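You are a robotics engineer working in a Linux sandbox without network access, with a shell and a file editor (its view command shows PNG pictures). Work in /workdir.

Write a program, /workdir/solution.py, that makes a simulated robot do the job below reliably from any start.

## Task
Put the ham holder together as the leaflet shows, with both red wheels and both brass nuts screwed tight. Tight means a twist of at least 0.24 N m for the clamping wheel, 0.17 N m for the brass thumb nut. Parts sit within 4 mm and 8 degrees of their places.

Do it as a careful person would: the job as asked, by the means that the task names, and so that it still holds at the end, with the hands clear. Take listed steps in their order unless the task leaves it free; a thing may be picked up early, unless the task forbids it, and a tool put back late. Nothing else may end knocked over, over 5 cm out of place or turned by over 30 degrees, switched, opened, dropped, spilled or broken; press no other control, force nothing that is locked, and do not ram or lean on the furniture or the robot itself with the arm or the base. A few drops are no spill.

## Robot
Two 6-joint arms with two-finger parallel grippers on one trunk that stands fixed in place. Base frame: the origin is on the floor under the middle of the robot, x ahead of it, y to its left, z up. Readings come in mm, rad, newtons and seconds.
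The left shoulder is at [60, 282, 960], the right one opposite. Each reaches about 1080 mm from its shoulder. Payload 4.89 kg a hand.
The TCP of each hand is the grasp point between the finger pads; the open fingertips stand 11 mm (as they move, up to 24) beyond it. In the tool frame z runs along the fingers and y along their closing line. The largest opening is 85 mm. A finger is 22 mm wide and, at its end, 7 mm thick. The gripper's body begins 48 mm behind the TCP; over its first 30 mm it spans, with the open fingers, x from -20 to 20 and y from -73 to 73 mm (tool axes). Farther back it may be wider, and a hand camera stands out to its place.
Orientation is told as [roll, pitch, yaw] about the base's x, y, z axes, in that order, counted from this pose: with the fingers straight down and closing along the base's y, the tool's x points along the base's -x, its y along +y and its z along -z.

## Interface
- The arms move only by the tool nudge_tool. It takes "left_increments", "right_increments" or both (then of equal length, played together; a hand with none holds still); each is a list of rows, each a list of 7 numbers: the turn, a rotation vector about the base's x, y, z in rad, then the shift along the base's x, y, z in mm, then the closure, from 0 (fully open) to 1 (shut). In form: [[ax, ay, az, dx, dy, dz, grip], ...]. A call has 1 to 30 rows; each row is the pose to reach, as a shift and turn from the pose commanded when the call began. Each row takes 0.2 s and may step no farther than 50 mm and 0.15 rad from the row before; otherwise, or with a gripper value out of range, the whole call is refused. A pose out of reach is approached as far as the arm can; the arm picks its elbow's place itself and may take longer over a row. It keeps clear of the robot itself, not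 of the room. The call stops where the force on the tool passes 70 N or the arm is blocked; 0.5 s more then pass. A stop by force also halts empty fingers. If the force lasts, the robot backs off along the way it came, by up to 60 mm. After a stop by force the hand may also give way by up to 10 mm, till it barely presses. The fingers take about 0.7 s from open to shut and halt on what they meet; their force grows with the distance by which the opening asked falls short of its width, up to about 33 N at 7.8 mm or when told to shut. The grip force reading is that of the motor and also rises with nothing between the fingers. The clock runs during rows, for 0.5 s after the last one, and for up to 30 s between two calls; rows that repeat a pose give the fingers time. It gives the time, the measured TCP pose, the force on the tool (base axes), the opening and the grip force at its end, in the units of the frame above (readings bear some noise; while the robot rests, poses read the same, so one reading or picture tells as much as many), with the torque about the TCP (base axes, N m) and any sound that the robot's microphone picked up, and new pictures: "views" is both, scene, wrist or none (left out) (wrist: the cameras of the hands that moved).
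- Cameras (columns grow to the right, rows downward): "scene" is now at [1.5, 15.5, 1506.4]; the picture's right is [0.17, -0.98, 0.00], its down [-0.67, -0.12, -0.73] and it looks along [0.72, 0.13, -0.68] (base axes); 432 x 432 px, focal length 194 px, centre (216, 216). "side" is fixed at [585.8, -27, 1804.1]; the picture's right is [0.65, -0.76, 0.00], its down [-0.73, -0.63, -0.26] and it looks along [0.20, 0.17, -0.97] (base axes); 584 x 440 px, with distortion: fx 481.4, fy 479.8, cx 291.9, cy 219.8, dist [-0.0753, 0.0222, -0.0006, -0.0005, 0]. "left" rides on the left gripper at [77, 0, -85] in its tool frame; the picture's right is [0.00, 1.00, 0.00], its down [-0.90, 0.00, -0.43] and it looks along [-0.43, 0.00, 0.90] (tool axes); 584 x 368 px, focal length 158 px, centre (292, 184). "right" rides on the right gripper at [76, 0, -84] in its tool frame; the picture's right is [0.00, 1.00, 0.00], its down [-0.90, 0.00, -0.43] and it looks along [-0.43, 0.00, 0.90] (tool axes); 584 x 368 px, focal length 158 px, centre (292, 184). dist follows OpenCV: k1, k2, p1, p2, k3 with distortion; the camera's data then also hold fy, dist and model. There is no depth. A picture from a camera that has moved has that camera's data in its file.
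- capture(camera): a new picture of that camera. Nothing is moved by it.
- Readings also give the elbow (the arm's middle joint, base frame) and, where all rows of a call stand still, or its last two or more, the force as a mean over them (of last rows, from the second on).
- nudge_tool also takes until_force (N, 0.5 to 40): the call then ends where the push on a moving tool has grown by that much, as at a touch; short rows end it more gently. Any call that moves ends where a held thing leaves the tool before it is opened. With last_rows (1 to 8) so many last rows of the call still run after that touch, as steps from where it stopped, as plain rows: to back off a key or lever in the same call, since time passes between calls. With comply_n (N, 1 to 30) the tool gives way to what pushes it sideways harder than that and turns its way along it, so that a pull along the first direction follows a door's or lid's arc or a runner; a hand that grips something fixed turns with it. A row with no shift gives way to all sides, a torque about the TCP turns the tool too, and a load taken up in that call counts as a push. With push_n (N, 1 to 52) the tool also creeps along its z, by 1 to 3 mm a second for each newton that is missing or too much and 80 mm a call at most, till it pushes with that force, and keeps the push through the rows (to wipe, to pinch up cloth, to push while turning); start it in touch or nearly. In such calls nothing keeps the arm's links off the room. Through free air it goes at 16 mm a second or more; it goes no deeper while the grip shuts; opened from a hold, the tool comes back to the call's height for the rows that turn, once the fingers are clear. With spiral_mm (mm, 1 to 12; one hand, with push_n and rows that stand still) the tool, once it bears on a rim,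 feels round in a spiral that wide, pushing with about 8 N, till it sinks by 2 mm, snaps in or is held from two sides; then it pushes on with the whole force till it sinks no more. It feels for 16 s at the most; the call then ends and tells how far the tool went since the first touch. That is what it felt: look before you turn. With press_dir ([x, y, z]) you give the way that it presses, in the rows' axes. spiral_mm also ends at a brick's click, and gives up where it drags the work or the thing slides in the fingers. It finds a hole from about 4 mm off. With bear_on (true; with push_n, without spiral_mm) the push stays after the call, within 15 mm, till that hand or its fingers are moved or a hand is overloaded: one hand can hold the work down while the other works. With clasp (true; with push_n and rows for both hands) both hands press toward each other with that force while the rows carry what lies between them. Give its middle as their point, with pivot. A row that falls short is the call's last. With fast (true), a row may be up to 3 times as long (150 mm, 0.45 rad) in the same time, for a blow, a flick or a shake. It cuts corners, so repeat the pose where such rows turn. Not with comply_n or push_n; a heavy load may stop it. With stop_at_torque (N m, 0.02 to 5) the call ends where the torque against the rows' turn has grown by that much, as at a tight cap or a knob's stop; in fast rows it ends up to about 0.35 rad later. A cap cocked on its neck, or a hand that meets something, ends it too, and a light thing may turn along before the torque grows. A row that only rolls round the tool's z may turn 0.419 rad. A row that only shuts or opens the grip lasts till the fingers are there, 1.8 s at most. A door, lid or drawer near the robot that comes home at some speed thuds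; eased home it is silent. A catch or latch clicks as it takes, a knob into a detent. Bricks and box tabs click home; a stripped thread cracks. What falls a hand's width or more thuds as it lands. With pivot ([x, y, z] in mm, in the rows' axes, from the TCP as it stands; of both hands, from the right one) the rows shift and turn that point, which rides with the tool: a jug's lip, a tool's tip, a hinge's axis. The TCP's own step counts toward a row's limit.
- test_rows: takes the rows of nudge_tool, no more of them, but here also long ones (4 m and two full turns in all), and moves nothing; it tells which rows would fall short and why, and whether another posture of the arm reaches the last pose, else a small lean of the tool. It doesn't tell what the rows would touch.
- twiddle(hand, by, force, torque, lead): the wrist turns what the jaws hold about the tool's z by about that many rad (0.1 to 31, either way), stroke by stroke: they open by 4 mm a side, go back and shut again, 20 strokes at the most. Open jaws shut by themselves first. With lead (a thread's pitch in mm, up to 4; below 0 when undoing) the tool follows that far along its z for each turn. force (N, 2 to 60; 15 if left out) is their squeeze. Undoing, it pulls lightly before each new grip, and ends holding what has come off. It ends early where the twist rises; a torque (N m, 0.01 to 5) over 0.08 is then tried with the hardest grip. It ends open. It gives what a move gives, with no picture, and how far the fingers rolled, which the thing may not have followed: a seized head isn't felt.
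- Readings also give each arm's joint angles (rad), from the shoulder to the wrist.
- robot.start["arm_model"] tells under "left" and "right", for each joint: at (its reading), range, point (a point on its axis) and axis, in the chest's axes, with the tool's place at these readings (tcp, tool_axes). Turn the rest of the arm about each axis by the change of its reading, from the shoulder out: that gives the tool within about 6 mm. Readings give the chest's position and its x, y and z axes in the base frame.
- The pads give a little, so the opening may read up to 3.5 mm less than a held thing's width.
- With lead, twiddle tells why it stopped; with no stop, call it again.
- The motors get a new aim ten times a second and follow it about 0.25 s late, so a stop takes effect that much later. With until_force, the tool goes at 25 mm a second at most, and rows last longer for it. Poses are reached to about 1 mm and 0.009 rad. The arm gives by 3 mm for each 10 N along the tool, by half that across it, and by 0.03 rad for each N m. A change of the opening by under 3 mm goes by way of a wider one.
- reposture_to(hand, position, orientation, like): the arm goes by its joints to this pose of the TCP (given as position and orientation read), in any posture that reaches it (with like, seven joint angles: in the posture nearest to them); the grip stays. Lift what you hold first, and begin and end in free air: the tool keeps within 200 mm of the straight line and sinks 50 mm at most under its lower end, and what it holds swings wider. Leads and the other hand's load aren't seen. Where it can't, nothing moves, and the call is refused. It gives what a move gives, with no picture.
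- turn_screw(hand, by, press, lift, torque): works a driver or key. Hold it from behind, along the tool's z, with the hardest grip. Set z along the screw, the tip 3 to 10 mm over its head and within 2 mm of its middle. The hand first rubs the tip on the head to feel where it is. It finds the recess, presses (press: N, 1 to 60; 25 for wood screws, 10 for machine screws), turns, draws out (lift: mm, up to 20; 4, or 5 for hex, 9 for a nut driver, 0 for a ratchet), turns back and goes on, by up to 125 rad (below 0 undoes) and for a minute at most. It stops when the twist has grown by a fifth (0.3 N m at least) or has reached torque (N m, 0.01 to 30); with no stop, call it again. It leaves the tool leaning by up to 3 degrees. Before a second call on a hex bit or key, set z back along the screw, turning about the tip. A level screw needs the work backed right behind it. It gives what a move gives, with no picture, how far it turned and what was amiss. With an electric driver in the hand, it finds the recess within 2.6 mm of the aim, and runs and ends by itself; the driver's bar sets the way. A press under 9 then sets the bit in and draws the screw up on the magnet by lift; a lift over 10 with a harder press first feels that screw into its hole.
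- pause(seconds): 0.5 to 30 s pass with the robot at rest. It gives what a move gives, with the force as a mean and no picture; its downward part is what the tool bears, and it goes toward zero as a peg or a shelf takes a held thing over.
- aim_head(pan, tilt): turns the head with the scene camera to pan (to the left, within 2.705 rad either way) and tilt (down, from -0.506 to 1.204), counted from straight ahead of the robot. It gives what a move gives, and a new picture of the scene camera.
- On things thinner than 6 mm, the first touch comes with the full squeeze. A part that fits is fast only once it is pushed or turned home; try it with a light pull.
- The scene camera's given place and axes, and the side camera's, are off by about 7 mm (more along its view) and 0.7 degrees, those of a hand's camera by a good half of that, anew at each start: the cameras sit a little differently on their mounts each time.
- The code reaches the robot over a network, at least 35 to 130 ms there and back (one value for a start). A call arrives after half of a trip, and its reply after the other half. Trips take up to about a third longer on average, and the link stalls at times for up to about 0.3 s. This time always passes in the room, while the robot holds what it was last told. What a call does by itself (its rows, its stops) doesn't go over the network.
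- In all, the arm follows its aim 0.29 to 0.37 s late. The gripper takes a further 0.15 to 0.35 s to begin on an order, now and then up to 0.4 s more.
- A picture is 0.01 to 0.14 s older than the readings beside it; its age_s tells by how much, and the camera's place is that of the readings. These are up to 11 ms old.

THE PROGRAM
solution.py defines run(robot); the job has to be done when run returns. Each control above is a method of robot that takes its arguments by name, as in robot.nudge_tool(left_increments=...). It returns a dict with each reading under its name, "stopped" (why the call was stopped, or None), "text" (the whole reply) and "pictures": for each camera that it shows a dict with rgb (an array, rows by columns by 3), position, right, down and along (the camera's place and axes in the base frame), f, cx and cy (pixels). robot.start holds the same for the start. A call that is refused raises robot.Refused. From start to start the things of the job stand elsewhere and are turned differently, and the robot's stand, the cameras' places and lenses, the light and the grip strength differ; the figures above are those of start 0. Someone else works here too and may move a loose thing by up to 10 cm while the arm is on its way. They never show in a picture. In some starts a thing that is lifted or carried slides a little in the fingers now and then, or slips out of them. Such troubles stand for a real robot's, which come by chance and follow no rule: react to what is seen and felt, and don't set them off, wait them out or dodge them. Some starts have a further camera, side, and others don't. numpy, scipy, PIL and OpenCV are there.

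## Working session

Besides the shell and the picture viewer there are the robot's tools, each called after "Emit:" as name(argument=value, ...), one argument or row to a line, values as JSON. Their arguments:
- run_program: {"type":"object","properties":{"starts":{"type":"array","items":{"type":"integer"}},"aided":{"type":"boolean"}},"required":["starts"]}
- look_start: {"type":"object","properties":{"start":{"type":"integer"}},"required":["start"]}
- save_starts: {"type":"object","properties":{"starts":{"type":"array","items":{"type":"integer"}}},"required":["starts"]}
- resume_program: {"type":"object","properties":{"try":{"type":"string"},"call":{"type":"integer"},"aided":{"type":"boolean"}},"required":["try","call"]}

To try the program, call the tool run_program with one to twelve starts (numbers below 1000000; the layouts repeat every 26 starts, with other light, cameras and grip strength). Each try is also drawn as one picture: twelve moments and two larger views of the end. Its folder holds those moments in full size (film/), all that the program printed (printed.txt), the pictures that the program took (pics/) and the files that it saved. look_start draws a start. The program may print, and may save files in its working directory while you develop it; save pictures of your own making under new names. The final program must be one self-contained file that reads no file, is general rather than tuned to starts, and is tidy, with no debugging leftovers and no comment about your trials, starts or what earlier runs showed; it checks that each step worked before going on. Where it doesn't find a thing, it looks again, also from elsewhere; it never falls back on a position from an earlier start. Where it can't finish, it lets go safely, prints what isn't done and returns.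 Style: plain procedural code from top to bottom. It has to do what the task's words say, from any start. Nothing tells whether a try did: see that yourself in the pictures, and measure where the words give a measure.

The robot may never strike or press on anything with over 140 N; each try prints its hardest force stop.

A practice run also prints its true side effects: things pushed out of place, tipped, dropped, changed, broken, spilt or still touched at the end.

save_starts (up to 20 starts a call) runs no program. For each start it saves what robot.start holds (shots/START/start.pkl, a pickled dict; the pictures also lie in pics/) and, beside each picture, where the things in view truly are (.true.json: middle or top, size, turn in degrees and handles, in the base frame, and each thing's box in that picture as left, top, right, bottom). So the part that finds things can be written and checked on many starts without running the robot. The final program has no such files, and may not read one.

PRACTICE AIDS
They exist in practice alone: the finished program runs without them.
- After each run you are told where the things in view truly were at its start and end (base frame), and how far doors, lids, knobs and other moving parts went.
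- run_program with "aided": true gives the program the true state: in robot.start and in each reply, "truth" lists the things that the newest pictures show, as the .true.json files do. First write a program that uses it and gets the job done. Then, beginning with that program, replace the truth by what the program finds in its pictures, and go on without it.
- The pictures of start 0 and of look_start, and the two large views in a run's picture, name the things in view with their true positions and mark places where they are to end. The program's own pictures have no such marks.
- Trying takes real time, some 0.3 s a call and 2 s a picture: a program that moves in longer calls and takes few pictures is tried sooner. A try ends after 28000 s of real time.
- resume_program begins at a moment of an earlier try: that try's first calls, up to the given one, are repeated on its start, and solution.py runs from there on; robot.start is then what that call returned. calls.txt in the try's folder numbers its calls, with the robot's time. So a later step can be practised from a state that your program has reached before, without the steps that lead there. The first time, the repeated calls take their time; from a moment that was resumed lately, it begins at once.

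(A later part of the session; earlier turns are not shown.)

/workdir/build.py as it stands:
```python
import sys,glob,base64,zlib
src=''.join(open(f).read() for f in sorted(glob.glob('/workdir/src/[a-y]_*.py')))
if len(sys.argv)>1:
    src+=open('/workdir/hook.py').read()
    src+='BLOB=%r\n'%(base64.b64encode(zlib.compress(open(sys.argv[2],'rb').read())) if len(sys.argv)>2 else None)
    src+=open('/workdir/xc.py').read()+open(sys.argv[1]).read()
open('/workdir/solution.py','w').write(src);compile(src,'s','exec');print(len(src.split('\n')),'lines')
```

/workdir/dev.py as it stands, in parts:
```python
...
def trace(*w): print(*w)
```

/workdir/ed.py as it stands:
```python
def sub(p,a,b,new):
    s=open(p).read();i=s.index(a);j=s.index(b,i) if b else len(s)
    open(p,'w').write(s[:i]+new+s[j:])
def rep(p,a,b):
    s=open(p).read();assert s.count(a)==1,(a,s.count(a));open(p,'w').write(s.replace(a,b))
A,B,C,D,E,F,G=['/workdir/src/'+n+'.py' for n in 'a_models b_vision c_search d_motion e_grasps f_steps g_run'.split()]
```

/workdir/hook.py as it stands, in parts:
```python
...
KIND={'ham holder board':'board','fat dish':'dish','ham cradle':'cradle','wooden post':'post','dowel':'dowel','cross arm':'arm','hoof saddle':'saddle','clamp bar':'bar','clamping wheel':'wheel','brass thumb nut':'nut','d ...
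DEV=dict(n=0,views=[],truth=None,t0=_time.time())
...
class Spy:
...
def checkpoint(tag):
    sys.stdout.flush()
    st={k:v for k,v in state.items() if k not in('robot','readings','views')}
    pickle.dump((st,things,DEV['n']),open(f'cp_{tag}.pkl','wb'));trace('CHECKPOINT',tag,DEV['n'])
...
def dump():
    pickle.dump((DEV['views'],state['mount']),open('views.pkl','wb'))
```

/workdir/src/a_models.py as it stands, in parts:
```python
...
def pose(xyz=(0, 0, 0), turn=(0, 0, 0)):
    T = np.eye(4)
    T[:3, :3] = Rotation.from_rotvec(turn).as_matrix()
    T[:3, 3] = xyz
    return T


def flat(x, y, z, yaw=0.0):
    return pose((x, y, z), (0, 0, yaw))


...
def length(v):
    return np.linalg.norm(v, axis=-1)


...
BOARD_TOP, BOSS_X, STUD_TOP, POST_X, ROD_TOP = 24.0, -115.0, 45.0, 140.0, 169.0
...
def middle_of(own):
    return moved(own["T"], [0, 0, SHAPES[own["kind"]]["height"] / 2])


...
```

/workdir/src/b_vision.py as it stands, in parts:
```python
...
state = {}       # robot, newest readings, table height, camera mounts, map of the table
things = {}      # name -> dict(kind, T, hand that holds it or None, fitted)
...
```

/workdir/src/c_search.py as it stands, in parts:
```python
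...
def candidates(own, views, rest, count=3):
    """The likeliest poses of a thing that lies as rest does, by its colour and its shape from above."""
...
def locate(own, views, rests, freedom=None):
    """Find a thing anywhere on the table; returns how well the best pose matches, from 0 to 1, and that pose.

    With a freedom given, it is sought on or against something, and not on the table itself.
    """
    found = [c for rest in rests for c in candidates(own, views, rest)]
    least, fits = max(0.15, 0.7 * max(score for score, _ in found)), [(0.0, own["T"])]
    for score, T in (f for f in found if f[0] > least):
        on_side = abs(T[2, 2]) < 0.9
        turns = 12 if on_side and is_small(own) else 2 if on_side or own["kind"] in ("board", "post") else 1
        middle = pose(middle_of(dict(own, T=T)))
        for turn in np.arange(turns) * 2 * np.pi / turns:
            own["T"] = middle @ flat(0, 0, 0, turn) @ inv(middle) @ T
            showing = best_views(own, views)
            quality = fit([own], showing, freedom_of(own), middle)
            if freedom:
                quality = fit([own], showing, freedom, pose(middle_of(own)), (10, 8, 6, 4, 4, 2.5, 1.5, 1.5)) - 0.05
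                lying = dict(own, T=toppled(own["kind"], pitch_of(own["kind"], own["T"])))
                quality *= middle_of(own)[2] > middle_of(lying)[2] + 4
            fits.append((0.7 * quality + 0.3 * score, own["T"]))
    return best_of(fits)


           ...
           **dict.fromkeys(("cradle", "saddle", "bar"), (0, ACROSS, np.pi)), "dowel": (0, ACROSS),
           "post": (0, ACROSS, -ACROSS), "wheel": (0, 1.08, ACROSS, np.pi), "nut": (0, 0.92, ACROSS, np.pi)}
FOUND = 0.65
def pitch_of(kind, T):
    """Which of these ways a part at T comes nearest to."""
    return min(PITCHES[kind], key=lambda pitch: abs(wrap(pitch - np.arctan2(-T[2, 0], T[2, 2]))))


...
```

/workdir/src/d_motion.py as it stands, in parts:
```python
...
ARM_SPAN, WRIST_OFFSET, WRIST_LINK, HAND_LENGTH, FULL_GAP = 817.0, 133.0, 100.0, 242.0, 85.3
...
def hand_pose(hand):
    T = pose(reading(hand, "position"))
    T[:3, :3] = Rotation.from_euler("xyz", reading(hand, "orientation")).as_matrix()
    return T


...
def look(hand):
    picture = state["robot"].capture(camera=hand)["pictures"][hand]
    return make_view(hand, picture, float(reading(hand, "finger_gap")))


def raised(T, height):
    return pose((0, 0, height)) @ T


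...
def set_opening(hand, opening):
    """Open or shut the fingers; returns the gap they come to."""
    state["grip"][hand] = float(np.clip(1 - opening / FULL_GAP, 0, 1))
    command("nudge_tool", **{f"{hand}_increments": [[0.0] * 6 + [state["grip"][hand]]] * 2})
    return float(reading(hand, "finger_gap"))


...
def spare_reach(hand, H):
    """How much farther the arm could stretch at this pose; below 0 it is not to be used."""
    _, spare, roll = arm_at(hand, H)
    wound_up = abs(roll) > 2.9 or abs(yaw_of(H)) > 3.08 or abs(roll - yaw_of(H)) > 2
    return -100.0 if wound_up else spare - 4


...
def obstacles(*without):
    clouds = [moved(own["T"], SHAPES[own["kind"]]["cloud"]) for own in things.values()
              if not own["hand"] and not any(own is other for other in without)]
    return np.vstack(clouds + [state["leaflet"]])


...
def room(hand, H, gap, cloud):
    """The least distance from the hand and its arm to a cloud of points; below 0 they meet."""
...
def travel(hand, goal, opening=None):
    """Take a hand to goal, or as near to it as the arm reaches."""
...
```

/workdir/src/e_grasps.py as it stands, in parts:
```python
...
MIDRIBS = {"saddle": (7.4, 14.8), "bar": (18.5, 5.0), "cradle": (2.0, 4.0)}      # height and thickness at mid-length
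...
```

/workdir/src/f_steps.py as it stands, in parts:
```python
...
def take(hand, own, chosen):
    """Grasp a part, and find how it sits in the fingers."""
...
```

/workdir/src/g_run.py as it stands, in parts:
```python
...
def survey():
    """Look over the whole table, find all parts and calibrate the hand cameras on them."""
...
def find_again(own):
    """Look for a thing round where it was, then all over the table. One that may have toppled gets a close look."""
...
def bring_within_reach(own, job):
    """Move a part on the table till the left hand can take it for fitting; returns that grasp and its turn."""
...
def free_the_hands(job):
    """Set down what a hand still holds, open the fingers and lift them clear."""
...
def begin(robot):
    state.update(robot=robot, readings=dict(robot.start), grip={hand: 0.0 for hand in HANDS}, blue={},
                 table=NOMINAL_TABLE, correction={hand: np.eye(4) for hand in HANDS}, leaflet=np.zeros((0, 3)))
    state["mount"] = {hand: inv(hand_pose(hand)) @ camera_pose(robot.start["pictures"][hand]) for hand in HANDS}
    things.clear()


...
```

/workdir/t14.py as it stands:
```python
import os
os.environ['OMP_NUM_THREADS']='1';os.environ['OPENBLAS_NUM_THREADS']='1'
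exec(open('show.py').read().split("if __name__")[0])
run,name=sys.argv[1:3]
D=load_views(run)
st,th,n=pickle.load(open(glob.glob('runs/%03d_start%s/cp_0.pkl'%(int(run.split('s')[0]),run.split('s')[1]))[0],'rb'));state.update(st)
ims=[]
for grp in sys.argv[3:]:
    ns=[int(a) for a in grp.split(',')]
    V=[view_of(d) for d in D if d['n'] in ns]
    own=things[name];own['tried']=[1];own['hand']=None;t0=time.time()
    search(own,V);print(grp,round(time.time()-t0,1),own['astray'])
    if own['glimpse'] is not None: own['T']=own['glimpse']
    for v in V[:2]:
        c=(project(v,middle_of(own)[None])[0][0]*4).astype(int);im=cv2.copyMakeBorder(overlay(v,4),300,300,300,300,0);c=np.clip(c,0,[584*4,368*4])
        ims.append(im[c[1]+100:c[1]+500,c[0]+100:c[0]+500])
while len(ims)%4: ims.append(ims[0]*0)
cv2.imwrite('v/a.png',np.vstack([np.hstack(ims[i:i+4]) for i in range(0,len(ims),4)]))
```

```bash
cd /workdir; cat > /tmp/e5.py <<'EOF'
exec(open('/workdir/ed.py').read())
rep(C,'''    found = [c for rest in rests for c in candidates(own, views, rest)]
''','''    if own["kind"] in ("wheel", "nut"):
        found = [(score, flat(*T[:2, 3], 0) @ rest) for score, T in candidates(own, views, rests[0]) for rest in rests]
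    else:
        found = [c for rest in rests for c in candidates(own, views, rest)]
''')
rep(C,'"nut": (0, 0.92,','"nut": (0, 0.94,')
EOF
python3 /tmp/e5.py;  python3 t14.py 35s21 "nut 1" 385,388 396,399 391,404 404 489 492,495 599,602 500
cat > x12.py <<'EOF'
def truth_of(kind,near):
    ts=[t for t in (DEV['truth'] or []) if KIND.get(t['name'])==kind]
    if not ts: return None
    t=min(ts,key=lambda t:length(np.array(t['centre'][:2])-near[:2]));return np.array(t['centre']),t['foot_top_z']
def run(robot):
    try:
        begin(Spy(robot));survey();checkpoint('0')
        rng=np.random.default_rng(int(abs(robot.start['left_ft_force'][0]*1000+robot.start['left_position'][0]*10)))
        job=dict(on='board',place=flat(BOSS_X,0,60),entry=10)
        for name in ('saddle','nut 1','wheel 1','bar','dowel','cradle','nut 2','saddle','wheel 2'):
            own=things[name];trace('TEST',name)
            try:
                if own['astray']: continue
                chosen,turn=bring_within_reach(own,job);take('left',own,chosen)
                for _ in range(30):
                    a=rng.uniform(0.7,1.45)*rng.choice([-1,1])
                    turn=(a,rng.uniform(-.2,.2),0) if own['kind'] in MIDRIBS or rng.random()<.5 else (0,abs(a),0)
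                    H=raised(hand_pose('left'),rng.uniform(60,130))@pose(turn=turn)
                    if spare_reach('left',H)>10 and room('left',H,60,obstacles())>15: break
                travel('left',H);own.update(hand=None,astray=True,T=flat(*own['T'][:2,3],state['table']));set_opening('left',FULL_GAP)
            except Trouble as t:
                trace('setup trouble',t);free_the_hands(job);own['astray']=True
            troubled=False;t0=state['readings']['time_s'];ok=False
            for k in range(6):
                try:
                    if troubled: free_the_hands(job);own['astray']=True
                    for other in things.values():
                        if other['astray']: find_again(other)
                    if not k: first=(round(pitch_of(own['kind'],own['T']),2),middle_of(own).round(),truth_of(own['kind'],middle_of(own)));trace('FOUND',*first)
                    bring_within_reach(own,job);ok=True;break
                except Trouble as t:
                    trace('TROUBLE',t);troubled=True
                    if not k: first=None
            look('left');trace('RESULT',name,ok,k,first and first[0],'t',state['readings']['time_s']-t0,middle_of(own).round(),truth_of(own['kind'],middle_of(own)))
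            if not ok:
                free_the_hands(job);own['astray']=False
        print('end')
    except Exception as e:
        import traceback;traceback.print_exc(file=TRACE);print('FAILED',repr(e))
    finally: dump();TRACE.flush()
EOF
python3 build.py x12.py
```

```text
  search nut [0.   0.87] [786.96 231.75 739.75] [799.86 180.73 746.7 ] [  53.86 -141.32]
385,388 1.0 False
  search nut [0.   0.8  0.69 0.43] [796.41 174.1  755.75] [784.86 172.13 751.85] [90.   24.58]
396,399 3.6 False
  search nut [0.   0.76 0.3  0.69] [794.37 176.32 739.75] [788.39 168.82 746.7 ] [53.86 51.56]
391,404 5.9 False
  search nut [0.   0.82 0.51 0.42] [794.37 176.32 739.75] [788.   169.21 746.7 ] [53.86 49.94]
404 1.8 False
  search nut [0.   0.66 0.44 0.28] [719.06 407.59 739.75] [711.5  399.01 751.85] [90.  52.4]
489 2.3 False
  search nut [0.   0.81 0.71 0.64] [718.59 407.71 739.75] [723.99 411.08 746.7 ] [  53.86 -146.8 ]
492,495 3.9 False
  search nut [0.   0.87] [717.37 407.32 739.75] [720.99 413.66 746.7 ] [  53.86 -125.81]
599,602 1.0 False
  search nut [0.   0.78 0.51 0.41] [717.71 406.93 739.75] [707.42 406.54 751.85] [90.    0.26]
500 2.2 False
1921 lines
```

Emit:
run_program(
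  starts=[1,5,15,21],
  aided=true,
)

```text
start 1: the program ran to its end; ended at 1605 s after 655 calls; force stops 0; side effects: none; picture: runs/036_start1/film.png
truly, at the start (base frame, mm): ham holder board middle [876.0, 238.0, 824.0], turned -90.0 degrees; fat dish middle [963.0, 543.0, 748.0], turned -114.0 degrees; ham cradle middle [712.0, 498.0, 763.0], turned -90.0 degrees; wooden post middle [1001.0, -135.0, 795.0], turned -110.0 degrees; dowel middle [753.0, 332.0, 760.0], turned -106.0 degrees; cross arm middle [844.0, -145.0, 772.0], turned -107.0 degrees; hoof saddle middle [717.0, -30.0, 753.0], turned -89.0 degrees; clamp bar middle [744.0, 92.0, 750.0], turned 16.0 degrees; clamping wheel middle [679.0, 271.0, 750.0], turned -61.0 degrees; brass thumb nut middle [663.0, 188.0, 748.0], turned -65.0 degrees; clamping wheel middle [692.0, 343.0, 750.0], turned -92.0 degrees; brass thumb nut middle [713.0, 213.0, 748.0], turned -73.0 degrees; dowel holder middle [753.0, 332.0, 750.0], turned -106.0 degrees
truly, at the end (base frame, mm): ham holder board middle [876.0, 238.0, 824.0], turned -90.0 degrees; fat dish middle [963.0, 543.0, 748.0], turned -114.0 degrees; ham cradle middle [683.0, 501.0, 763.0], turned -112.0 degrees; wooden post middle [1001.0, -135.0, 795.0], turned -110.0 degrees; dowel middle [719.0, 191.0, 746.0], turned 93.0 degrees; cross arm middle [846.0, -146.0, 772.0], turned -109.0 degrees; hoof saddle middle [762.0, -102.0, 753.0], turned 38.0 degrees; clamp bar middle [805.0, 129.0, 766.0], turned 48.0 degrees; clamping wheel middle [664.0, 265.0, 750.0], turned -117.0 degrees; brass thumb nut middle [714.0, -13.0, 748.0], turned 39.0 degrees; clamping wheel middle [689.0, 438.0, 750.0], turned -115.0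 degrees; brass thumb nut middle [694.0, 338.0, 752.0], turned 7.0 degrees; dowel holder middle [753.0, 332.0, 750.0], turned -106.0 degrees; leaflet middle [1088.0, 226.0, 873.0], turned -89.0 degrees
end

start 5: the program ran to its end; ended at 1181 s after 628 calls; force stops 0; side effects: ham dowel on the floor; picture: runs/036_start5/film.png
truly, at the start (base frame, mm): ham holder board middle [915.0, 210.0, 824.0], turned -78.0 degrees; fat dish middle [906.0, 515.0, 748.0], turned -82.0 degrees; ham cradle middle [709.0, 487.0, 763.0], turned -114.0 degrees; wooden post middle [988.0, -122.0, 795.0], turned -105.0 degrees; dowel middle [669.0, 324.0, 760.0], turned -78.0 degrees; cross arm middle [806.0, -150.0, 772.0], turned -86.0 degrees; hoof saddle middle [752.0, -48.0, 753.0], turned -93.0 degrees; clamp bar middle [712.0, 130.0, 750.0], turned -22.0 degrees; clamping wheel middle [675.0, 395.0, 750.0], turned -97.0 degrees; brass thumb nut middle [675.0, 243.0, 748.0], turned -68.0 degrees; clamping wheel middle [759.0, 394.0, 750.0], turned -86.0 degrees; brass thumb nut middle [760.0, 287.0, 748.0], turned -103.0 degrees; dowel holder middle [669.0, 324.0, 750.0], turned -78.0 degrees
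truly, at the end (base frame, mm): ham holder board middle [915.0, 210.0, 824.0], turned -78.0 degrees; fat dish middle [906.0, 515.0, 748.0], turned -82.0 degrees; ham cradle middle [692.0, 510.0, 763.0], turned -170.0 degrees; wooden post middle [988.0, -122.0, 795.0], turned -105.0 degrees; dowel middle [581.0, 330.0, 6.0], turned 144.0 degrees; cross arm middle [806.0, -150.0, 772.0], turned -86.0 degrees; hoof saddle middle [753.0, -14.0, 753.0], turned -86.0 degrees; clamp bar middle [673.0, 165.0, 750.0], turned -40.0 degrees; clamping wheel middle [658.0, 408.0, 750.0], turned -90.0 degrees; brass thumb nut middle [754.0, 283.0, 748.0], turned 137.0 degrees; clamping wheel middle [783.0, 394.0, 759.0], turned 160.0 degrees; brass thumb nut middle [790.0, 101.0, 748.0], turned 152.0 degrees; dowel holder middle [669.0, 324.0, 750.0], turned -78.0 degrees; leaflet middle [1169.0, 283.0, 873.0], turned -94.0 degrees
end

start 15: the program ran to its end; ended at 3519 s after 1543 calls; force stops 0; side effects: none; picture: runs/036_start15/film.png
truly, at the start (base frame, mm): ham holder board middle [891.0, 195.0, 824.0], turned -92.0 degrees; fat dish middle [943.0, 550.0, 748.0], turned -120.0 degrees; ham cradle middle [729.0, 502.0, 763.0], turned -84.0 degrees; wooden post middle [926.0, -71.0, 795.0], turned -96.0 degrees; dowel middle [690.0, 275.0, 760.0], turned -70.0 degrees; cross arm middle [766.0, -164.0, 772.0], turned -125.0 degrees; hoof saddle middle [708.0, -23.0, 753.0], turned -100.0 degrees; clamp bar middle [671.0, 117.0, 750.0], turned 11.0 degrees; clamping wheel middle [654.0, 405.0, 750.0], turned -69.0 degrees; brass thumb nut middle [753.0, 146.0, 748.0], turned -97.0 degrees; clamping wheel middle [739.0, 395.0, 750.0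], turned -112.0 degrees; brass thumb nut middle [760.0, 257.0, 748.0], turned -53.0 degrees; dowel holder middle [690.0, 275.0, 750.0], turned -70.0 degrees
truly, at the end (base frame, mm): ham holder board middle [891.0, 195.0, 824.0], turned -92.0 degrees; fat dish middle [943.0, 550.0, 748.0], turned -120.0 degrees; ham cradle middle [732.0, 559.0, 763.0], turned -99.0 degrees; wooden post middle [926.0, -71.0, 795.0], turned -96.0 degrees; dowel middle [706.0, 309.0, 746.0], turned -90.0 degrees; cross arm middle [766.0, -164.0, 772.0], turned -125.0 degrees; hoof saddle middle [668.0, 0.0, 753.0], turned 15.0 degrees; clamp bar middle [672.0, 150.0, 750.0], turned 155.0 degrees; clamping wheel middle [623.0, 402.0, 750.0], turned -74.0 degrees; brass thumb nut middle [740.0, 465.0, 748.0], turned -19.0 degrees; clamping wheel middle [798.0, 500.0, 750.0], turned 140.0 degrees; brass thumb nut middle [765.0, 247.0, 748.0], turned -43.0 degrees; dowel holder middle [690.0, 275.0, 750.0], turned -70.0 degrees; leaflet middle [1162.0, 303.0, 873.0], turned -89.0 degrees
end

start 21: the program ran to its end; ended at 506 s after 234 calls; force stops 73, the hardest at 567 N; side effects: ham bar on the floor; pressed on the robot itself with the arm or base; pressed on blue table with the arm or base; picture: runs/036_start21/film.png
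truly, at the start (base frame, mm): ham holder board middle [912.0, 240.0, 824.0], turned -95.0 degrees; fat dish middle [970.0, 536.0, 748.0], turned -97.0 degrees; ham cradle middle [751.0, 519.0, 763.0], turned -93.0 degrees; wooden post middle [871.0, -33.0, 795.0], turned -116.0 degrees; dowel middle [742.0, 291.0, 760.0], turned -55.0 degrees; cross arm middle [883.0, -180.0, 772.0], turned -67.0 degrees; hoof saddle middle [725.0, -11.0, 753.0], turned -87.0 degrees; clamp bar middle [733.0, 103.0, 750.0], turned -20.0 degrees; clamping wheel middle [689.0, 388.0, 750.0], turned -62.0 degrees; brass thumb nut middle [650.0, 213.0, 748.0], turned -82.0 degrees; clamping wheel middle [755.0, 365.0, 750.0], turned -104.0 degrees; brass thumb nut middle [788.0, 230.0, 748.0], turned -113.0 degrees; dowel holder middle [742.0, 291.0, 750.0], turned -55.0 degrees
truly, at the end (base frame, mm): ham holder board middle [928.0, 257.0, 824.0], turned -80.0 degrees; fat dish middle [970.0, 536.0, 748.0], turned -97.0 degrees; ham cradle middle [751.0, 519.0, 763.0], turned -93.0 degrees; wooden post middle [871.0, -33.0, 795.0], turned -116.0 degrees; dowel middle [681.0, 168.0, 760.0], turned -127.0 degrees; cross arm middle [883.0, -180.0, 772.0], turned -67.0 degrees; hoof saddle middle [713.0, -220.0, 753.0], turned -2.0 degrees; clamp bar middle [516.0, -102.0, 10.0], turned -131.0 degrees; clamping wheel middle [689.0, 388.0, 750.0], turned -62.0 degrees; brass thumb nut middle [622.0, 228.0, 748.0], turned -60.0 degrees; clamping wheel middle [798.0, 427.0, 750.0], turned 68.0 degrees; brass thumb nut middle [746.0, 335.0, 748.0], turned 132.0 degrees; dowel holder middle [680.0, 169.0, 750.0], turned -101.0 degrees
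end
```

```bash
cd /workdir; grep -n -m3 -B14 "passed\|blocked\|force on the tool" runs/036_start21/calls.log | cut -c1-260 | head -40; grep -h "RESULT\|TROUBLE\|setup\|FOUND" runs/036_start21/trace.txt | cut -c1-200 | head -20
```

```text
35-49 91.5 pause l n=1 [0 0 0 0 0 0 0] {'seconds': 0.5} -> [ 539.   430.3 1019.2] [0.23 0.17 0.23] F[-1.  -0.6  0. ] T[0.03 0.01 0.  ] gap 85.2 0.0 
36-51 95.8 nudge r n=12 [  -0.1     0.19    0.99 -186.   -226.7    90.21    0.  ] {} -> [ 539.5 -299.8 1019.3] [0.52 0.   0.  ] F[-0.9 -0.1 -0.3] T[ 0.   -0.03  0.01] gap 85.3 0.0 
37-52 99.8 nudge l n=16 [  -0.1    -0.19    0.99  182.73 -386.59 -173.81    0.  ] {} -> [722.6  43.3 844.2] [-9.68 -6.07 57.52] F[0.1 0.5 0.4] T[ 0.01 -0.01 -0.01] gap 85.2 0.0 
38-53 100.8 pause l n=1 [0 0 0 0 0 0 0] {'seconds': 0.5} -> [722.5  43.4 844.4] [-9.8  -6.13 57.47] F[ 0.9 -0.8  0.2] T[ 0.02 -0.05 -0.04] gap 85.2 0.1 
39-55 105.2 nudge l n=18 [  0.4   -0.    -1.95  -0.67 -52.78   0.59   0.  ] {} -> [722.1 -10.2 845.8] [  9.8  -6.3 -57.7] F[-0.8  0.2 -0.3] T[-0.02 -0.02  0.03] gap 85.2 0.2 
40-56 106.2 pause l n=1 [0 0 0 0 0 0 0] {'seconds': 0.5} -> [722.1 -10.2 845.6] [  9.8   -6.3  -57.58] F[-0.2  0.3 -0.2] T[ 0.03  0.   -0.02] gap 85.2 0.2 
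41-58 111.7 nudge l n=17 [  -0.1     0.19    0.99 -182.1   440.2   173.61    0.  ] {} -> [ 539.6  429.7 1018.9] [-0.4   0.    0.11] F[0.2 0.6 0. ] T[0.02 0.   0.03] gap 85.2 0.1 
42-59 115.6 nudge r n=16 [  -0.     -0.      0.16  181.81  316.   -203.46    0.57] {} -> [721.3  14.8 814.9] [-0.29 -0.17  8.94] F[ 0.4 -0.5  0.2] T[ 0.03  0.01 -0.01] gap 37.7 0.0 
43-61 116.7 nudge r n=1 [ 0.    0.   -0.    0.53  1.25  1.04  0.57] {} -> [722.4  17.3 816. ] [-0.29 -0.29  8.94] F[-0.9  0.   0. ] T[ 0.   -0.03  0.01] gap 37.7 0.0 
44-62 117.6 nudge r n=1 [-0.   -0.    0.   -0.57 -1.25 -0.06  0.57] {} -> [721.   15.4 815.6] [-0.29 -0.29  8.94] F[-0.3  0.3  0.3] T[ 0.   -0.01  0.  ] gap 37.7 0.0 
45-63 119.7 nudge r n=5 [  0.     0.01  -0.     0.83   0.65 -34.66   0.57] {'until_force': 5} -> [722.4  16.7 781.2] [0.17 0.29 8.88] F[-0.6  0.   0.3] T[-0.03  0.01  0.02] gap 37.7 0.0 
46-64 121.1 nudge r n=2 [0. 0. 0. 0. 0. 0. 1.] {} -> [722.8  15.6 781.6] [0.17 0.29 8.88] F[ 0.4 -0.3 -0.2] T[-0.01 -0.01 -0.02] gap 27.9 36.4 
47-66 124.0 nudge r n=10 [  0.89   0.14   0.    17.73 -62.3   14.79   1.  ] {} -> [740.5 -45.7 796.6] [51.51  0.    9.  ] F[ 0.8 -0.7 -0.8] T[-0.03  0.02 -0.01] gap 27.9 37.0 
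48-68 125.8 nudge r n=5 [  0.     0.     0.01   0.07  -1.44 -15.21   1.  ] {'until_force': 4} -> [740.2 -47.  781.2] [51.8   0.57  9.51] F[ 0.5 -0.7 -0.8] T[-0.05  0.    0.02] gap 27.9 36.4 
49:69 127.4 nudge r n=6 [ 0.   -0.01 -0.    0.37 -0.14 -8.81  1.  ] {'until_force': 3} -> [740.4 -47.9 776.6] [51.8   0.11  9.  ] F[ 0.9 -0.8  0.1] T[ 0.    0.05 -0.02] gap 27.9 36.5 stopped in row 5 (right hand): the force on the tool changed by as muc
--
51-71 130.0 nudge r n=3 [  0.    -0.    -0.     4.34 -27.16  21.65   0.57] {} -> [744.2 -74.1 798.5] [51.8   0.11  9.  ] F[-0.5 -0.3 -0.1] T[-0.02 -0.02 -0.04] gap 37.0 0.0 
52-73 133.7 nudge r n=15 [ -0.86  -0.69   0.71  -6.71  86.81 130.71   0.  ] {} -> [738.3  12.5 929.7] [-9.4  -5.9  57.87] F[-0.6  0.1 -0.2] T[0.   0.01 0.02] gap 85.1 0.1 
53-74 134.8 pause l n=1 [0 0 0 0 0 0 0] {'seconds': 0.5} -> [ 539.7  429.7 1018.8] [-0.23  0.11  0.11] F[ 0.6 -0.1  0. ] T[0.04 0.01 0.02] gap 85.2 0.1 
54-76 139.1 nudge r n=18 [  0.39  -0.01  -1.96  -0.71 -94.89  -0.29   0.  ] {} -> [737.  -82.4 928.8] [  9.57  -6.42 -57.81] F[ 1.1  0.5 -1.4] T[-0.01 -0.01 -0.01] gap 85.1 0.0 
55-77 140.2 pause l n=1 [0 0 0 0 0 0 0] {'seconds': 0.5} -> [ 539.7  429.7 1018.7] [-0.23  0.11  0.11] F[-0.6  0.5  0.2] T[ 0.01  0.05 -0.03] gap 85.2 0.0 
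56-79 145.7 nudge r n=20 [ -0.39   0.     1.96   1.76  71.52 -83.61   0.  ] {} -> [738.7 -11.7 844.7] [-9.91 -6.02 57.75] F[ 0.   0.4 -0.1] T[0.   0.01 0.04] gap 85.1 0.0 
57-80 146.7 pause l n=1 [0 0 0 0 0 0 0] {'seconds': 0.5} -> [ 539.7  429.7 1018.7] [-0.23  0.11  0.11] F[-0.3  0.4  0.3] T[0.01 0.   0.02] gap 85.2 0.0 
58-82 151.1 nudge r n=18 [  0.4   -0.    -1.96  -0.14 -51.97   0.39   0.  ] {} -> [739.1 -63.9 846.1] [ 10.03  -6.19 -57.75] F[-0.1 -0.1 -0.4] T[-0.02  0.    0.06] gap 85.1 0.2 
59-83 152.1 pause l n=1 [0 0 0 0 0 0 0] {'seconds': 0.5} -> [ 539.7  429.7 1018.7] [-0.23  0.11  0.11] F[-0.1 -0.9 -0.3] T[0.02 0.   0.  ] gap 85.2 0.0 
60-85 156.0 nudge r n=11 [ -0.12   0.18   1.15   0.05  21.45 -28.98   0.71] {} -> [738.9 -42.  816.7] [-0.29 -0.11  8.88] F[-0.4  0.4  0.1] T[ 0.03 -0.01  0.  ] gap 25.1 0.1 
61-87 158.2 nudge r n=5 [  0.     0.    -0.    -0.05  -0.58 -34.68   0.71] {'until_force': 5} -> [738.9 -42.4 782. ] [ 0.23 -0.11  8.82] F[-0.6  0.1  0.4] T[ 0.   -0.01  0.  ] gap 25.1 0.2 
62-88 159.7 nudge r n=2 [0. 0. 0. 0. 0. 0. 1.] {} -> [739.  -42.4 782. ] [ 0.23 -0.11  8.82] F[ 0.2  0.2 -0.1] T[0.01 0.   0.02] gap 14.8 36.5 
63-90 162.9 nudge r n=12 [ 0.89  0.14  0.01  1.31 -7.53  9.3   1.  ] {} -> [740.3 -49.5 791.4] [51.51  0.    8.82] F[-0.7 -0.8 -1.1] T[-0.03 -0.01 -0.02] gap 14.8 36.8 
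64-92 164.7 nudge r n=5 [  0.01  -0.     0.     0.34  -0.59 -15.1    1.  ] {'until_force': 4} -> [740.7 -50.  776.1] [51.91  0.    8.77] F[ 0.3  0.4 -1.3] T[ 0.   -0.01  0.  ] gap 14.8 37.0 
65:93 166.5 nudge r n=6 [-0.   -0.01  0.   -0.06 -0.09 -8.8   1.  ] {'until_force': 3} -> [741.  -50.9 771.7] [51.91 -0.29  9.17] F[-0.4  0.8  1. ] T[-0.02  0.03 -0.04] gap 14.8 37.1 stopped in row 6 (right hand): the force on the tool changed by as muc
--
67-95 169.2 nudge r n=3 [ -0.    -0.     0.     4.28 -27.21  21.59   0.71] {} -> [745.  -78.1 794. ] [51.91 -0.4   9.11] F[0.3 0.2 1.1] T[-0.03  0.    0.  ] gap 24.8 0.2 
68-97 173.0 nudge r n=15 [ -0.87  -0.68   0.7   -7.47  92.84 135.21   0.  ] {} -> [737.9  14.3 928.8] [-9.57 -6.13 57.87] F[-0.8 -1.1  0.7] T[-0.02 -0.02  0.  ] gap 85.3 0.1 
69-98 174.1 pause l n=1 [0 0 0 0 0 0 0] {'seconds': 0.5} -> [ 539.7  429.7 1018.7] [-0.23  0.11  0.11] F[ 0.1  0.2 -0.5] T[-0.01 -0.02 -0.03] gap 85.2 0.1 
70-100 178.4 nudge r n=18 [  0.4   -0.    -1.96  -0.17 -94.56   0.71   0.  ] {} -> [736.9 -79.8 928.8] [  9.28  -6.02 -57.7 ] F[-0.6  0.1  0.4] T[ 0.02  0.   -0.01] gap 85.3 0.1 
71-101 179.5 pause l n=1 [0 0 0 0 0 0 0] {'seconds': 0.5} -> [ 539.7  429.7 1018.7] [-0.23  0.11  0.11] F[ 0.  -0.8 -0.2] T[0.   0.02 0.01] gap 85.2 0.0 
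72-103 185.1 nudge r n=20 [ -0.39  -0.     1.96   2.17  67.95 -83.81   0.  ] {} -> [738.5 -11.3 844.8] [-9.51 -6.47 57.81] F[-0.7  0.5 -0.4] T[0.01 0.02 0.02] gap 85.3 0.1 
73-104 186.1 pause l n=1 [0 0 0 0 0 0 0] {'seconds': 0.5} -> [ 539.7  429.7 1018.7] [-0.23  0.11  0.11] F[0.3 0.1 1. ] T[-0.02 -0.02 -0.02] gap 85.2 0.0 
74-106 190.5 nudge r n=18 [  0.39   0.01  -1.96   0.47 -53.14  -0.01   0.  ] {} -> [739.9 -64.4 845. ] [  9.68  -6.02 -57.93] F[ 0.  -0.3  1.4] T[ 0.    0.01 -0.03] gap 85.3 0.1 
[57 t=106 r=170] FOUND 3.14 [722.  17. 752.] (array([722.,  16., 753.]), [740.0, 766.0])
[110 t=196 r=306] RESULT saddle True 0 3.14 t 118.4 [739. -38. 752.] (array([739., -38., 753.]), [740.0, 766.0])
[118 t=212 r=337] TROUBLE the left hand did not get through
[120 t=238 r=374] TROUBLE the left hand did not get through
[121 t=239 r=514] TROUBLE there is no free way for the hand
[123 t=304 r=594] TROUBLE the right hand did not get through
[125 t=306 r=597] TROUBLE the right hand did not get through
[127 t=307 r=600] TROUBLE the right hand did not get through
[128 t=307 r=601] RESULT nut 1 False 5 None t 97.0 [789. 259. 747.] (array([746., 335., 748.]), [740.0, 756.0])
[130 t=319 r=617] setup trouble the right hand did not get through
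[132 t=321 r=621] TROUBLE the right hand did not get through
[134 t=323 r=625] TROUBLE the right hand did not get through
[136 t=325 r=627] TROUBLE the right hand did not get through
[138 t=327 r=630] TROUBLE the right hand did not get through
[140 t=328 r=632] TROUBLE the right hand did not get through
[142 t=330 r=634] TROUBLE the right hand did not get through
[143 t=330 r=636] RESULT wheel 1 False 5 None t 10.8 [754. 366. 749.] (array([689., 388., 750.]), [740.0, 760.0])
[145 t=332 r=638] setup trouble the right hand did not get through
[147 t=334 r=640] TROUBLE the right hand did not get through
[149 t=335 r=642] TROUBLE the right hand did not get through
```

```bash
cd /workdir; for s in 1 5 15; do echo == $s; grep -h "RESULT\|TROUBLE\|setup\|FOUND" runs/036_start$s/trace.txt | sed 's/array(//g; s/)//g; s/ r=[0-9]*//' | cut -c1-150; done
```

```text
== 1
[55 t=108] FOUND 0 [715. -40. 753.] ([715., -40., 753.], [740.0, 766.0]
[57 t=112] RESULT saddle True 0 0 t 32.0 [715. -40. 753.] ([715., -40., 753.], [740.0, 766.0]
[81 t=160] FOUND 3.14 [714. -13. 748.] ([714., -13., 748.], [740.0, 756.0]
[81 t=160] TROUBLE neither hand can get at it
[94 t=191] TROUBLE neither hand can get at it
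[107 t=229] TROUBLE neither hand can get at it
[120 t=264] TROUBLE neither hand can get at it
[133 t=296] TROUBLE neither hand can get at it
[146 t=328] TROUBLE neither hand can get at it
[147 t=328] RESULT nut 1 False 5 None t 196.5 [714. -12. 748.] ([714., -13., 748.], [740.0, 756.0]
[171 t=377] FOUND 3.14 [711. 287. 750.] ([710., 286., 750.], [740.0, 760.0]
[171 t=377] TROUBLE neither hand can get at it
[184 t=413] TROUBLE neither hand can get at it
[248 t=544] RESULT wheel 1 True 2 None t 191.2 [664. 265. 750.] ([664., 265., 750.], [740.0, 760.0]
[268 t=591] FOUND 0 [805. 129. 766.] ([805., 129., 766.], [740.0, 793.0]
[268 t=591] TROUBLE neither hand can get at it
[281 t=630] TROUBLE neither hand can get at it
[294 t=667] TROUBLE neither hand can get at it
[307 t=704] TROUBLE neither hand can get at it
[320 t=741] TROUBLE neither hand can get at it
[333 t=778] TROUBLE neither hand can get at it
[334 t=778] RESULT bar False 5 None t 218.6 [805. 129. 766.] ([805., 129., 766.], [740.0, 793.0]
[356 t=831] FOUND 1.57 [719. 191. 746.] ([719., 191., 746.], [738.0, 754.0]
[356 t=831] TROUBLE neither hand can get at it
[369 t=868] TROUBLE neither hand can get at it
[382 t=908] TROUBLE neither hand can get at it
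[395 t=948] TROUBLE neither hand can get at it
[408 t=986] TROUBLE neither hand can get at it
[421 t=1024] TROUBLE neither hand can get at it
[422 t=1024] RESULT dowel False 5 None t 221.5 [719. 191. 746.] ([719., 191., 746.], [738.0, 754.0]
[444 t=1071] FOUND 0 [682. 502. 763.] ([683., 501., 763.], [740.0, 786.0]
[445 t=1071] RESULT cradle True 0 0 t 23.3 [682. 502. 763.] ([683., 501., 763.], [740.0, 786.0]
[465 t=1116] FOUND 1.57 [694. 339. 752.] ([694., 338., 752.], [737.0, 768.0]
[465 t=1116] TROUBLE neither hand can get at it
[478 t=1161] TROUBLE neither hand can get at it
[491 t=1205] TROUBLE neither hand can get at it
[504 t=1246] TROUBLE neither hand can get at it
[517 t=1290] TROUBLE neither hand can get at it
[530 t=1333] TROUBLE neither hand can get at it
[531 t=1333] RESULT nut 2 False 5 None t 247.6 [694. 338. 752.] ([694., 338., 752.], [737.0, 768.0]
[566 t=1407] FOUND 3.14 [ 761. -101.  753.] ([ 762., -102.,  753.], [740.0, 766.0]
[566 t=1407] TROUBLE neither hand can get at it
[579 t=1436] TROUBLE neither hand can get at it
[592 t=1466] TROUBLE neither hand can get at it
[605 t=1496] TROUBLE neither hand can get at it
[618 t=1524] TROUBLE neither hand can get at it
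[631 t=1554] TROUBLE neither hand can get at it
[632 t=1554] RESULT saddle False 5 None t 174.7 [ 762. -102.  753.] ([ 762., -102.,  753.], [740.0, 766.0]
[654 t=1603] FOUND 0 [689. 439. 750.] ([689., 438., 750.], [740.0, 760.0]
[655 t=1603] RESULT wheel 2 True 0 0 t 25.5 [689. 439. 750.] ([689., 438., 750.], [740.0, 760.0]
== 5
[55 t=102] FOUND 0 [759. -54. 753.] ([759., -54., 753.], [740.0, 766.0]
[57 t=107] RESULT saddle True 0 0 t 31.1 [759. -54. 753.] ([759., -54., 753.], [740.0, 766.0]
[77 t=143] FOUND 3.14 [771. 109. 748.] ([771., 110., 748.], [740.0, 756.0]
[129 t=246] RESULT nut 1 True 0 3.14 t 125.8 [790. 101. 748.] ([790., 101., 748.], [740.0, 756.0]
[150 t=285] FOUND 0 [658. 408. 750.] ([658., 408., 750.], [740.0, 760.0]
[151 t=285] RESULT wheel 1 True 0 0 t 23.4 [658. 408. 750.] ([658., 408., 750.], [740.0, 760.0]
[172 t=325] FOUND 0 [673. 165. 751.] ([673., 165., 750.], [740.0, 761.0]
[173 t=325] RESULT bar True 0 0 t 21.6 [673. 165. 751.] ([673., 165., 750.], [740.0, 761.0]
[226 t=420] TROUBLE the dowel is nowhere to be seen
[273 t=503] TROUBLE the dowel is nowhere to be seen
[320 t=588] TROUBLE the dowel is nowhere to be seen
[367 t=675] TROUBLE the dowel is nowhere to be seen
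[414 t=760] TROUBLE the dowel is nowhere to be seen
[461 t=845] TROUBLE the dowel is nowhere to be seen
[462 t=845] RESULT dowel False 5 None t 505.9 [1074.  212.  775.] ([581., 330.,   6.], [-2.0, 14.0]
[487 t=891] FOUND 0 [691. 510. 763.] ([692., 510., 763.], [740.0, 786.0]
[488 t=891] RESULT cradle True 0 0 t 23.4 [691. 510. 763.] ([692., 510., 763.], [740.0, 786.0]
[508 t=930] FOUND 3.14 [721. 286. 748.] ([721., 287., 748.], [740.0, 756.0]
[558 t=1032] RESULT nut 2 True 0 3.14 t 127.2 [754. 283. 748.] ([754., 283., 748.], [740.0, 756.0]
[578 t=1072] FOUND 1.57 [766. -29. 754.] ([766., -29., 754.], [740.0, 768.0]
[608 t=1132] RESULT saddle True 0 1.57 t 85.2 [753. -15. 753.] ([753., -14., 753.], [740.0, 766.0]
[627 t=1173] FOUND 0 [783. 392. 757.] ([783., 394., 759.], [739.0, 780.0]
[628 t=1173] RESULT wheel 2 True 0 0 t 26.7 [783. 392. 757.] ([783., 394., 759.], [739.0, 780.0]
== 15
[89 t=174] TROUBLE the saddle is nowhere to be seen
[134 t=277] TROUBLE the saddle is nowhere to be seen
[179 t=380] TROUBLE the saddle is nowhere to be seen
[224 t=480] TROUBLE the saddle is nowhere to be seen
[269 t=584] TROUBLE the saddle is nowhere to be seen
[314 t=686] TROUBLE the saddle is nowhere to be seen
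[315 t=686] RESULT saddle False 5 None t 609.2 [698.  24. 758.] ([698.,  25., 757.], [740.0, 774.0]
[336 t=734] FOUND 0 [765. 246. 748.] ([765., 247., 748.], [740.0, 756.0]
[337 t=734] RESULT nut 1 True 0 0 t 25.8 [765. 246. 748.] ([765., 247., 748.], [740.0, 756.0]
[357 t=778] FOUND 0 [623. 401. 750.] ([623., 402., 750.], [740.0, 760.0]
[358 t=778] RESULT wheel 1 True 0 0 t 22.6 [623. 401. 750.] ([623., 402., 750.], [740.0, 760.0]
[413 t=894] TROUBLE the bar is nowhere to be seen
[458 t=992] TROUBLE the bar is nowhere to be seen
[503 t=1091] TROUBLE the bar is nowhere to be seen
[548 t=1189] TROUBLE the bar is nowhere to be seen
[593 t=1288] TROUBLE the bar is nowhere to be seen
[638 t=1393] TROUBLE the bar is nowhere to be seen
[639 t=1393] RESULT bar False 5 None t 597.0 [725. 135. 768.] ([724., 131., 754.], [727.0, 781.0]
[661 t=1443] FOUND 1.57 [706. 309. 746.] ([706., 309., 746.], [738.0, 755.0]
[661 t=1443] TROUBLE neither hand can get at it
[674 t=1478] TROUBLE neither hand can get at it
[687 t=1520] TROUBLE neither hand can get at it
[732 t=1630] TROUBLE the bar is nowhere to be seen
[777 t=1738] TROUBLE the bar is nowhere to be seen
[822 t=1846] TROUBLE the bar is nowhere to be seen
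[823 t=1846] RESULT dowel False 5 None t 430.6 [1038.  228.  782.] ([706., 309., 746.], [738.0, 755.0]
[888 t=1998] TROUBLE the bar is nowhere to be seen
[945 t=2130] TROUBLE the bar is nowhere to be seen
[1002 t=2266] TROUBLE the bar is nowhere to be seen
[1059 t=2400] TROUBLE the bar is nowhere to be seen
[1116 t=2536] TROUBLE the bar is nowhere to be seen
[1173 t=2669] TROUBLE the bar is nowhere to be seen
[1174 t=2669] RESULT cradle False 5 None t 795.1 [732. 559. 763.] ([732., 559., 763.], [740.0, 786.0]
[1226 t=2789] TROUBLE the bar is nowhere to be seen
[1271 t=2892] TROUBLE the bar is nowhere to be seen
[1316 t=2996] TROUBLE the bar is nowhere to be seen
[1361 t=3101] TROUBLE the bar is nowhere to be seen
[1406 t=3214] TROUBLE the bar is nowhere to be seen
[1470 t=3365] RESULT nut 2 True 5 None t 672.1 [740. 465. 748.] ([740., 465., 748.], [740.0, 756.0]
[1520 t=3476] FOUND 0 [667.  -0. 753.] ([668.,   0., 753.], [740.0, 766.0]
[1521 t=3476] RESULT saddle True 0 0 t 29.3 [667.  -0. 753.] ([668.,   0., 753.], [740.0, 766.0]
[1542 t=3518] FOUND 0 [798. 500. 750.] ([798., 500., 750.], [740.0, 760.0]
[1543 t=3518] RESULT wheel 2 True 0 0 t 23.5 [798. 500. 750.] ([798., 500., 750.], [740.0, 760.0]
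```

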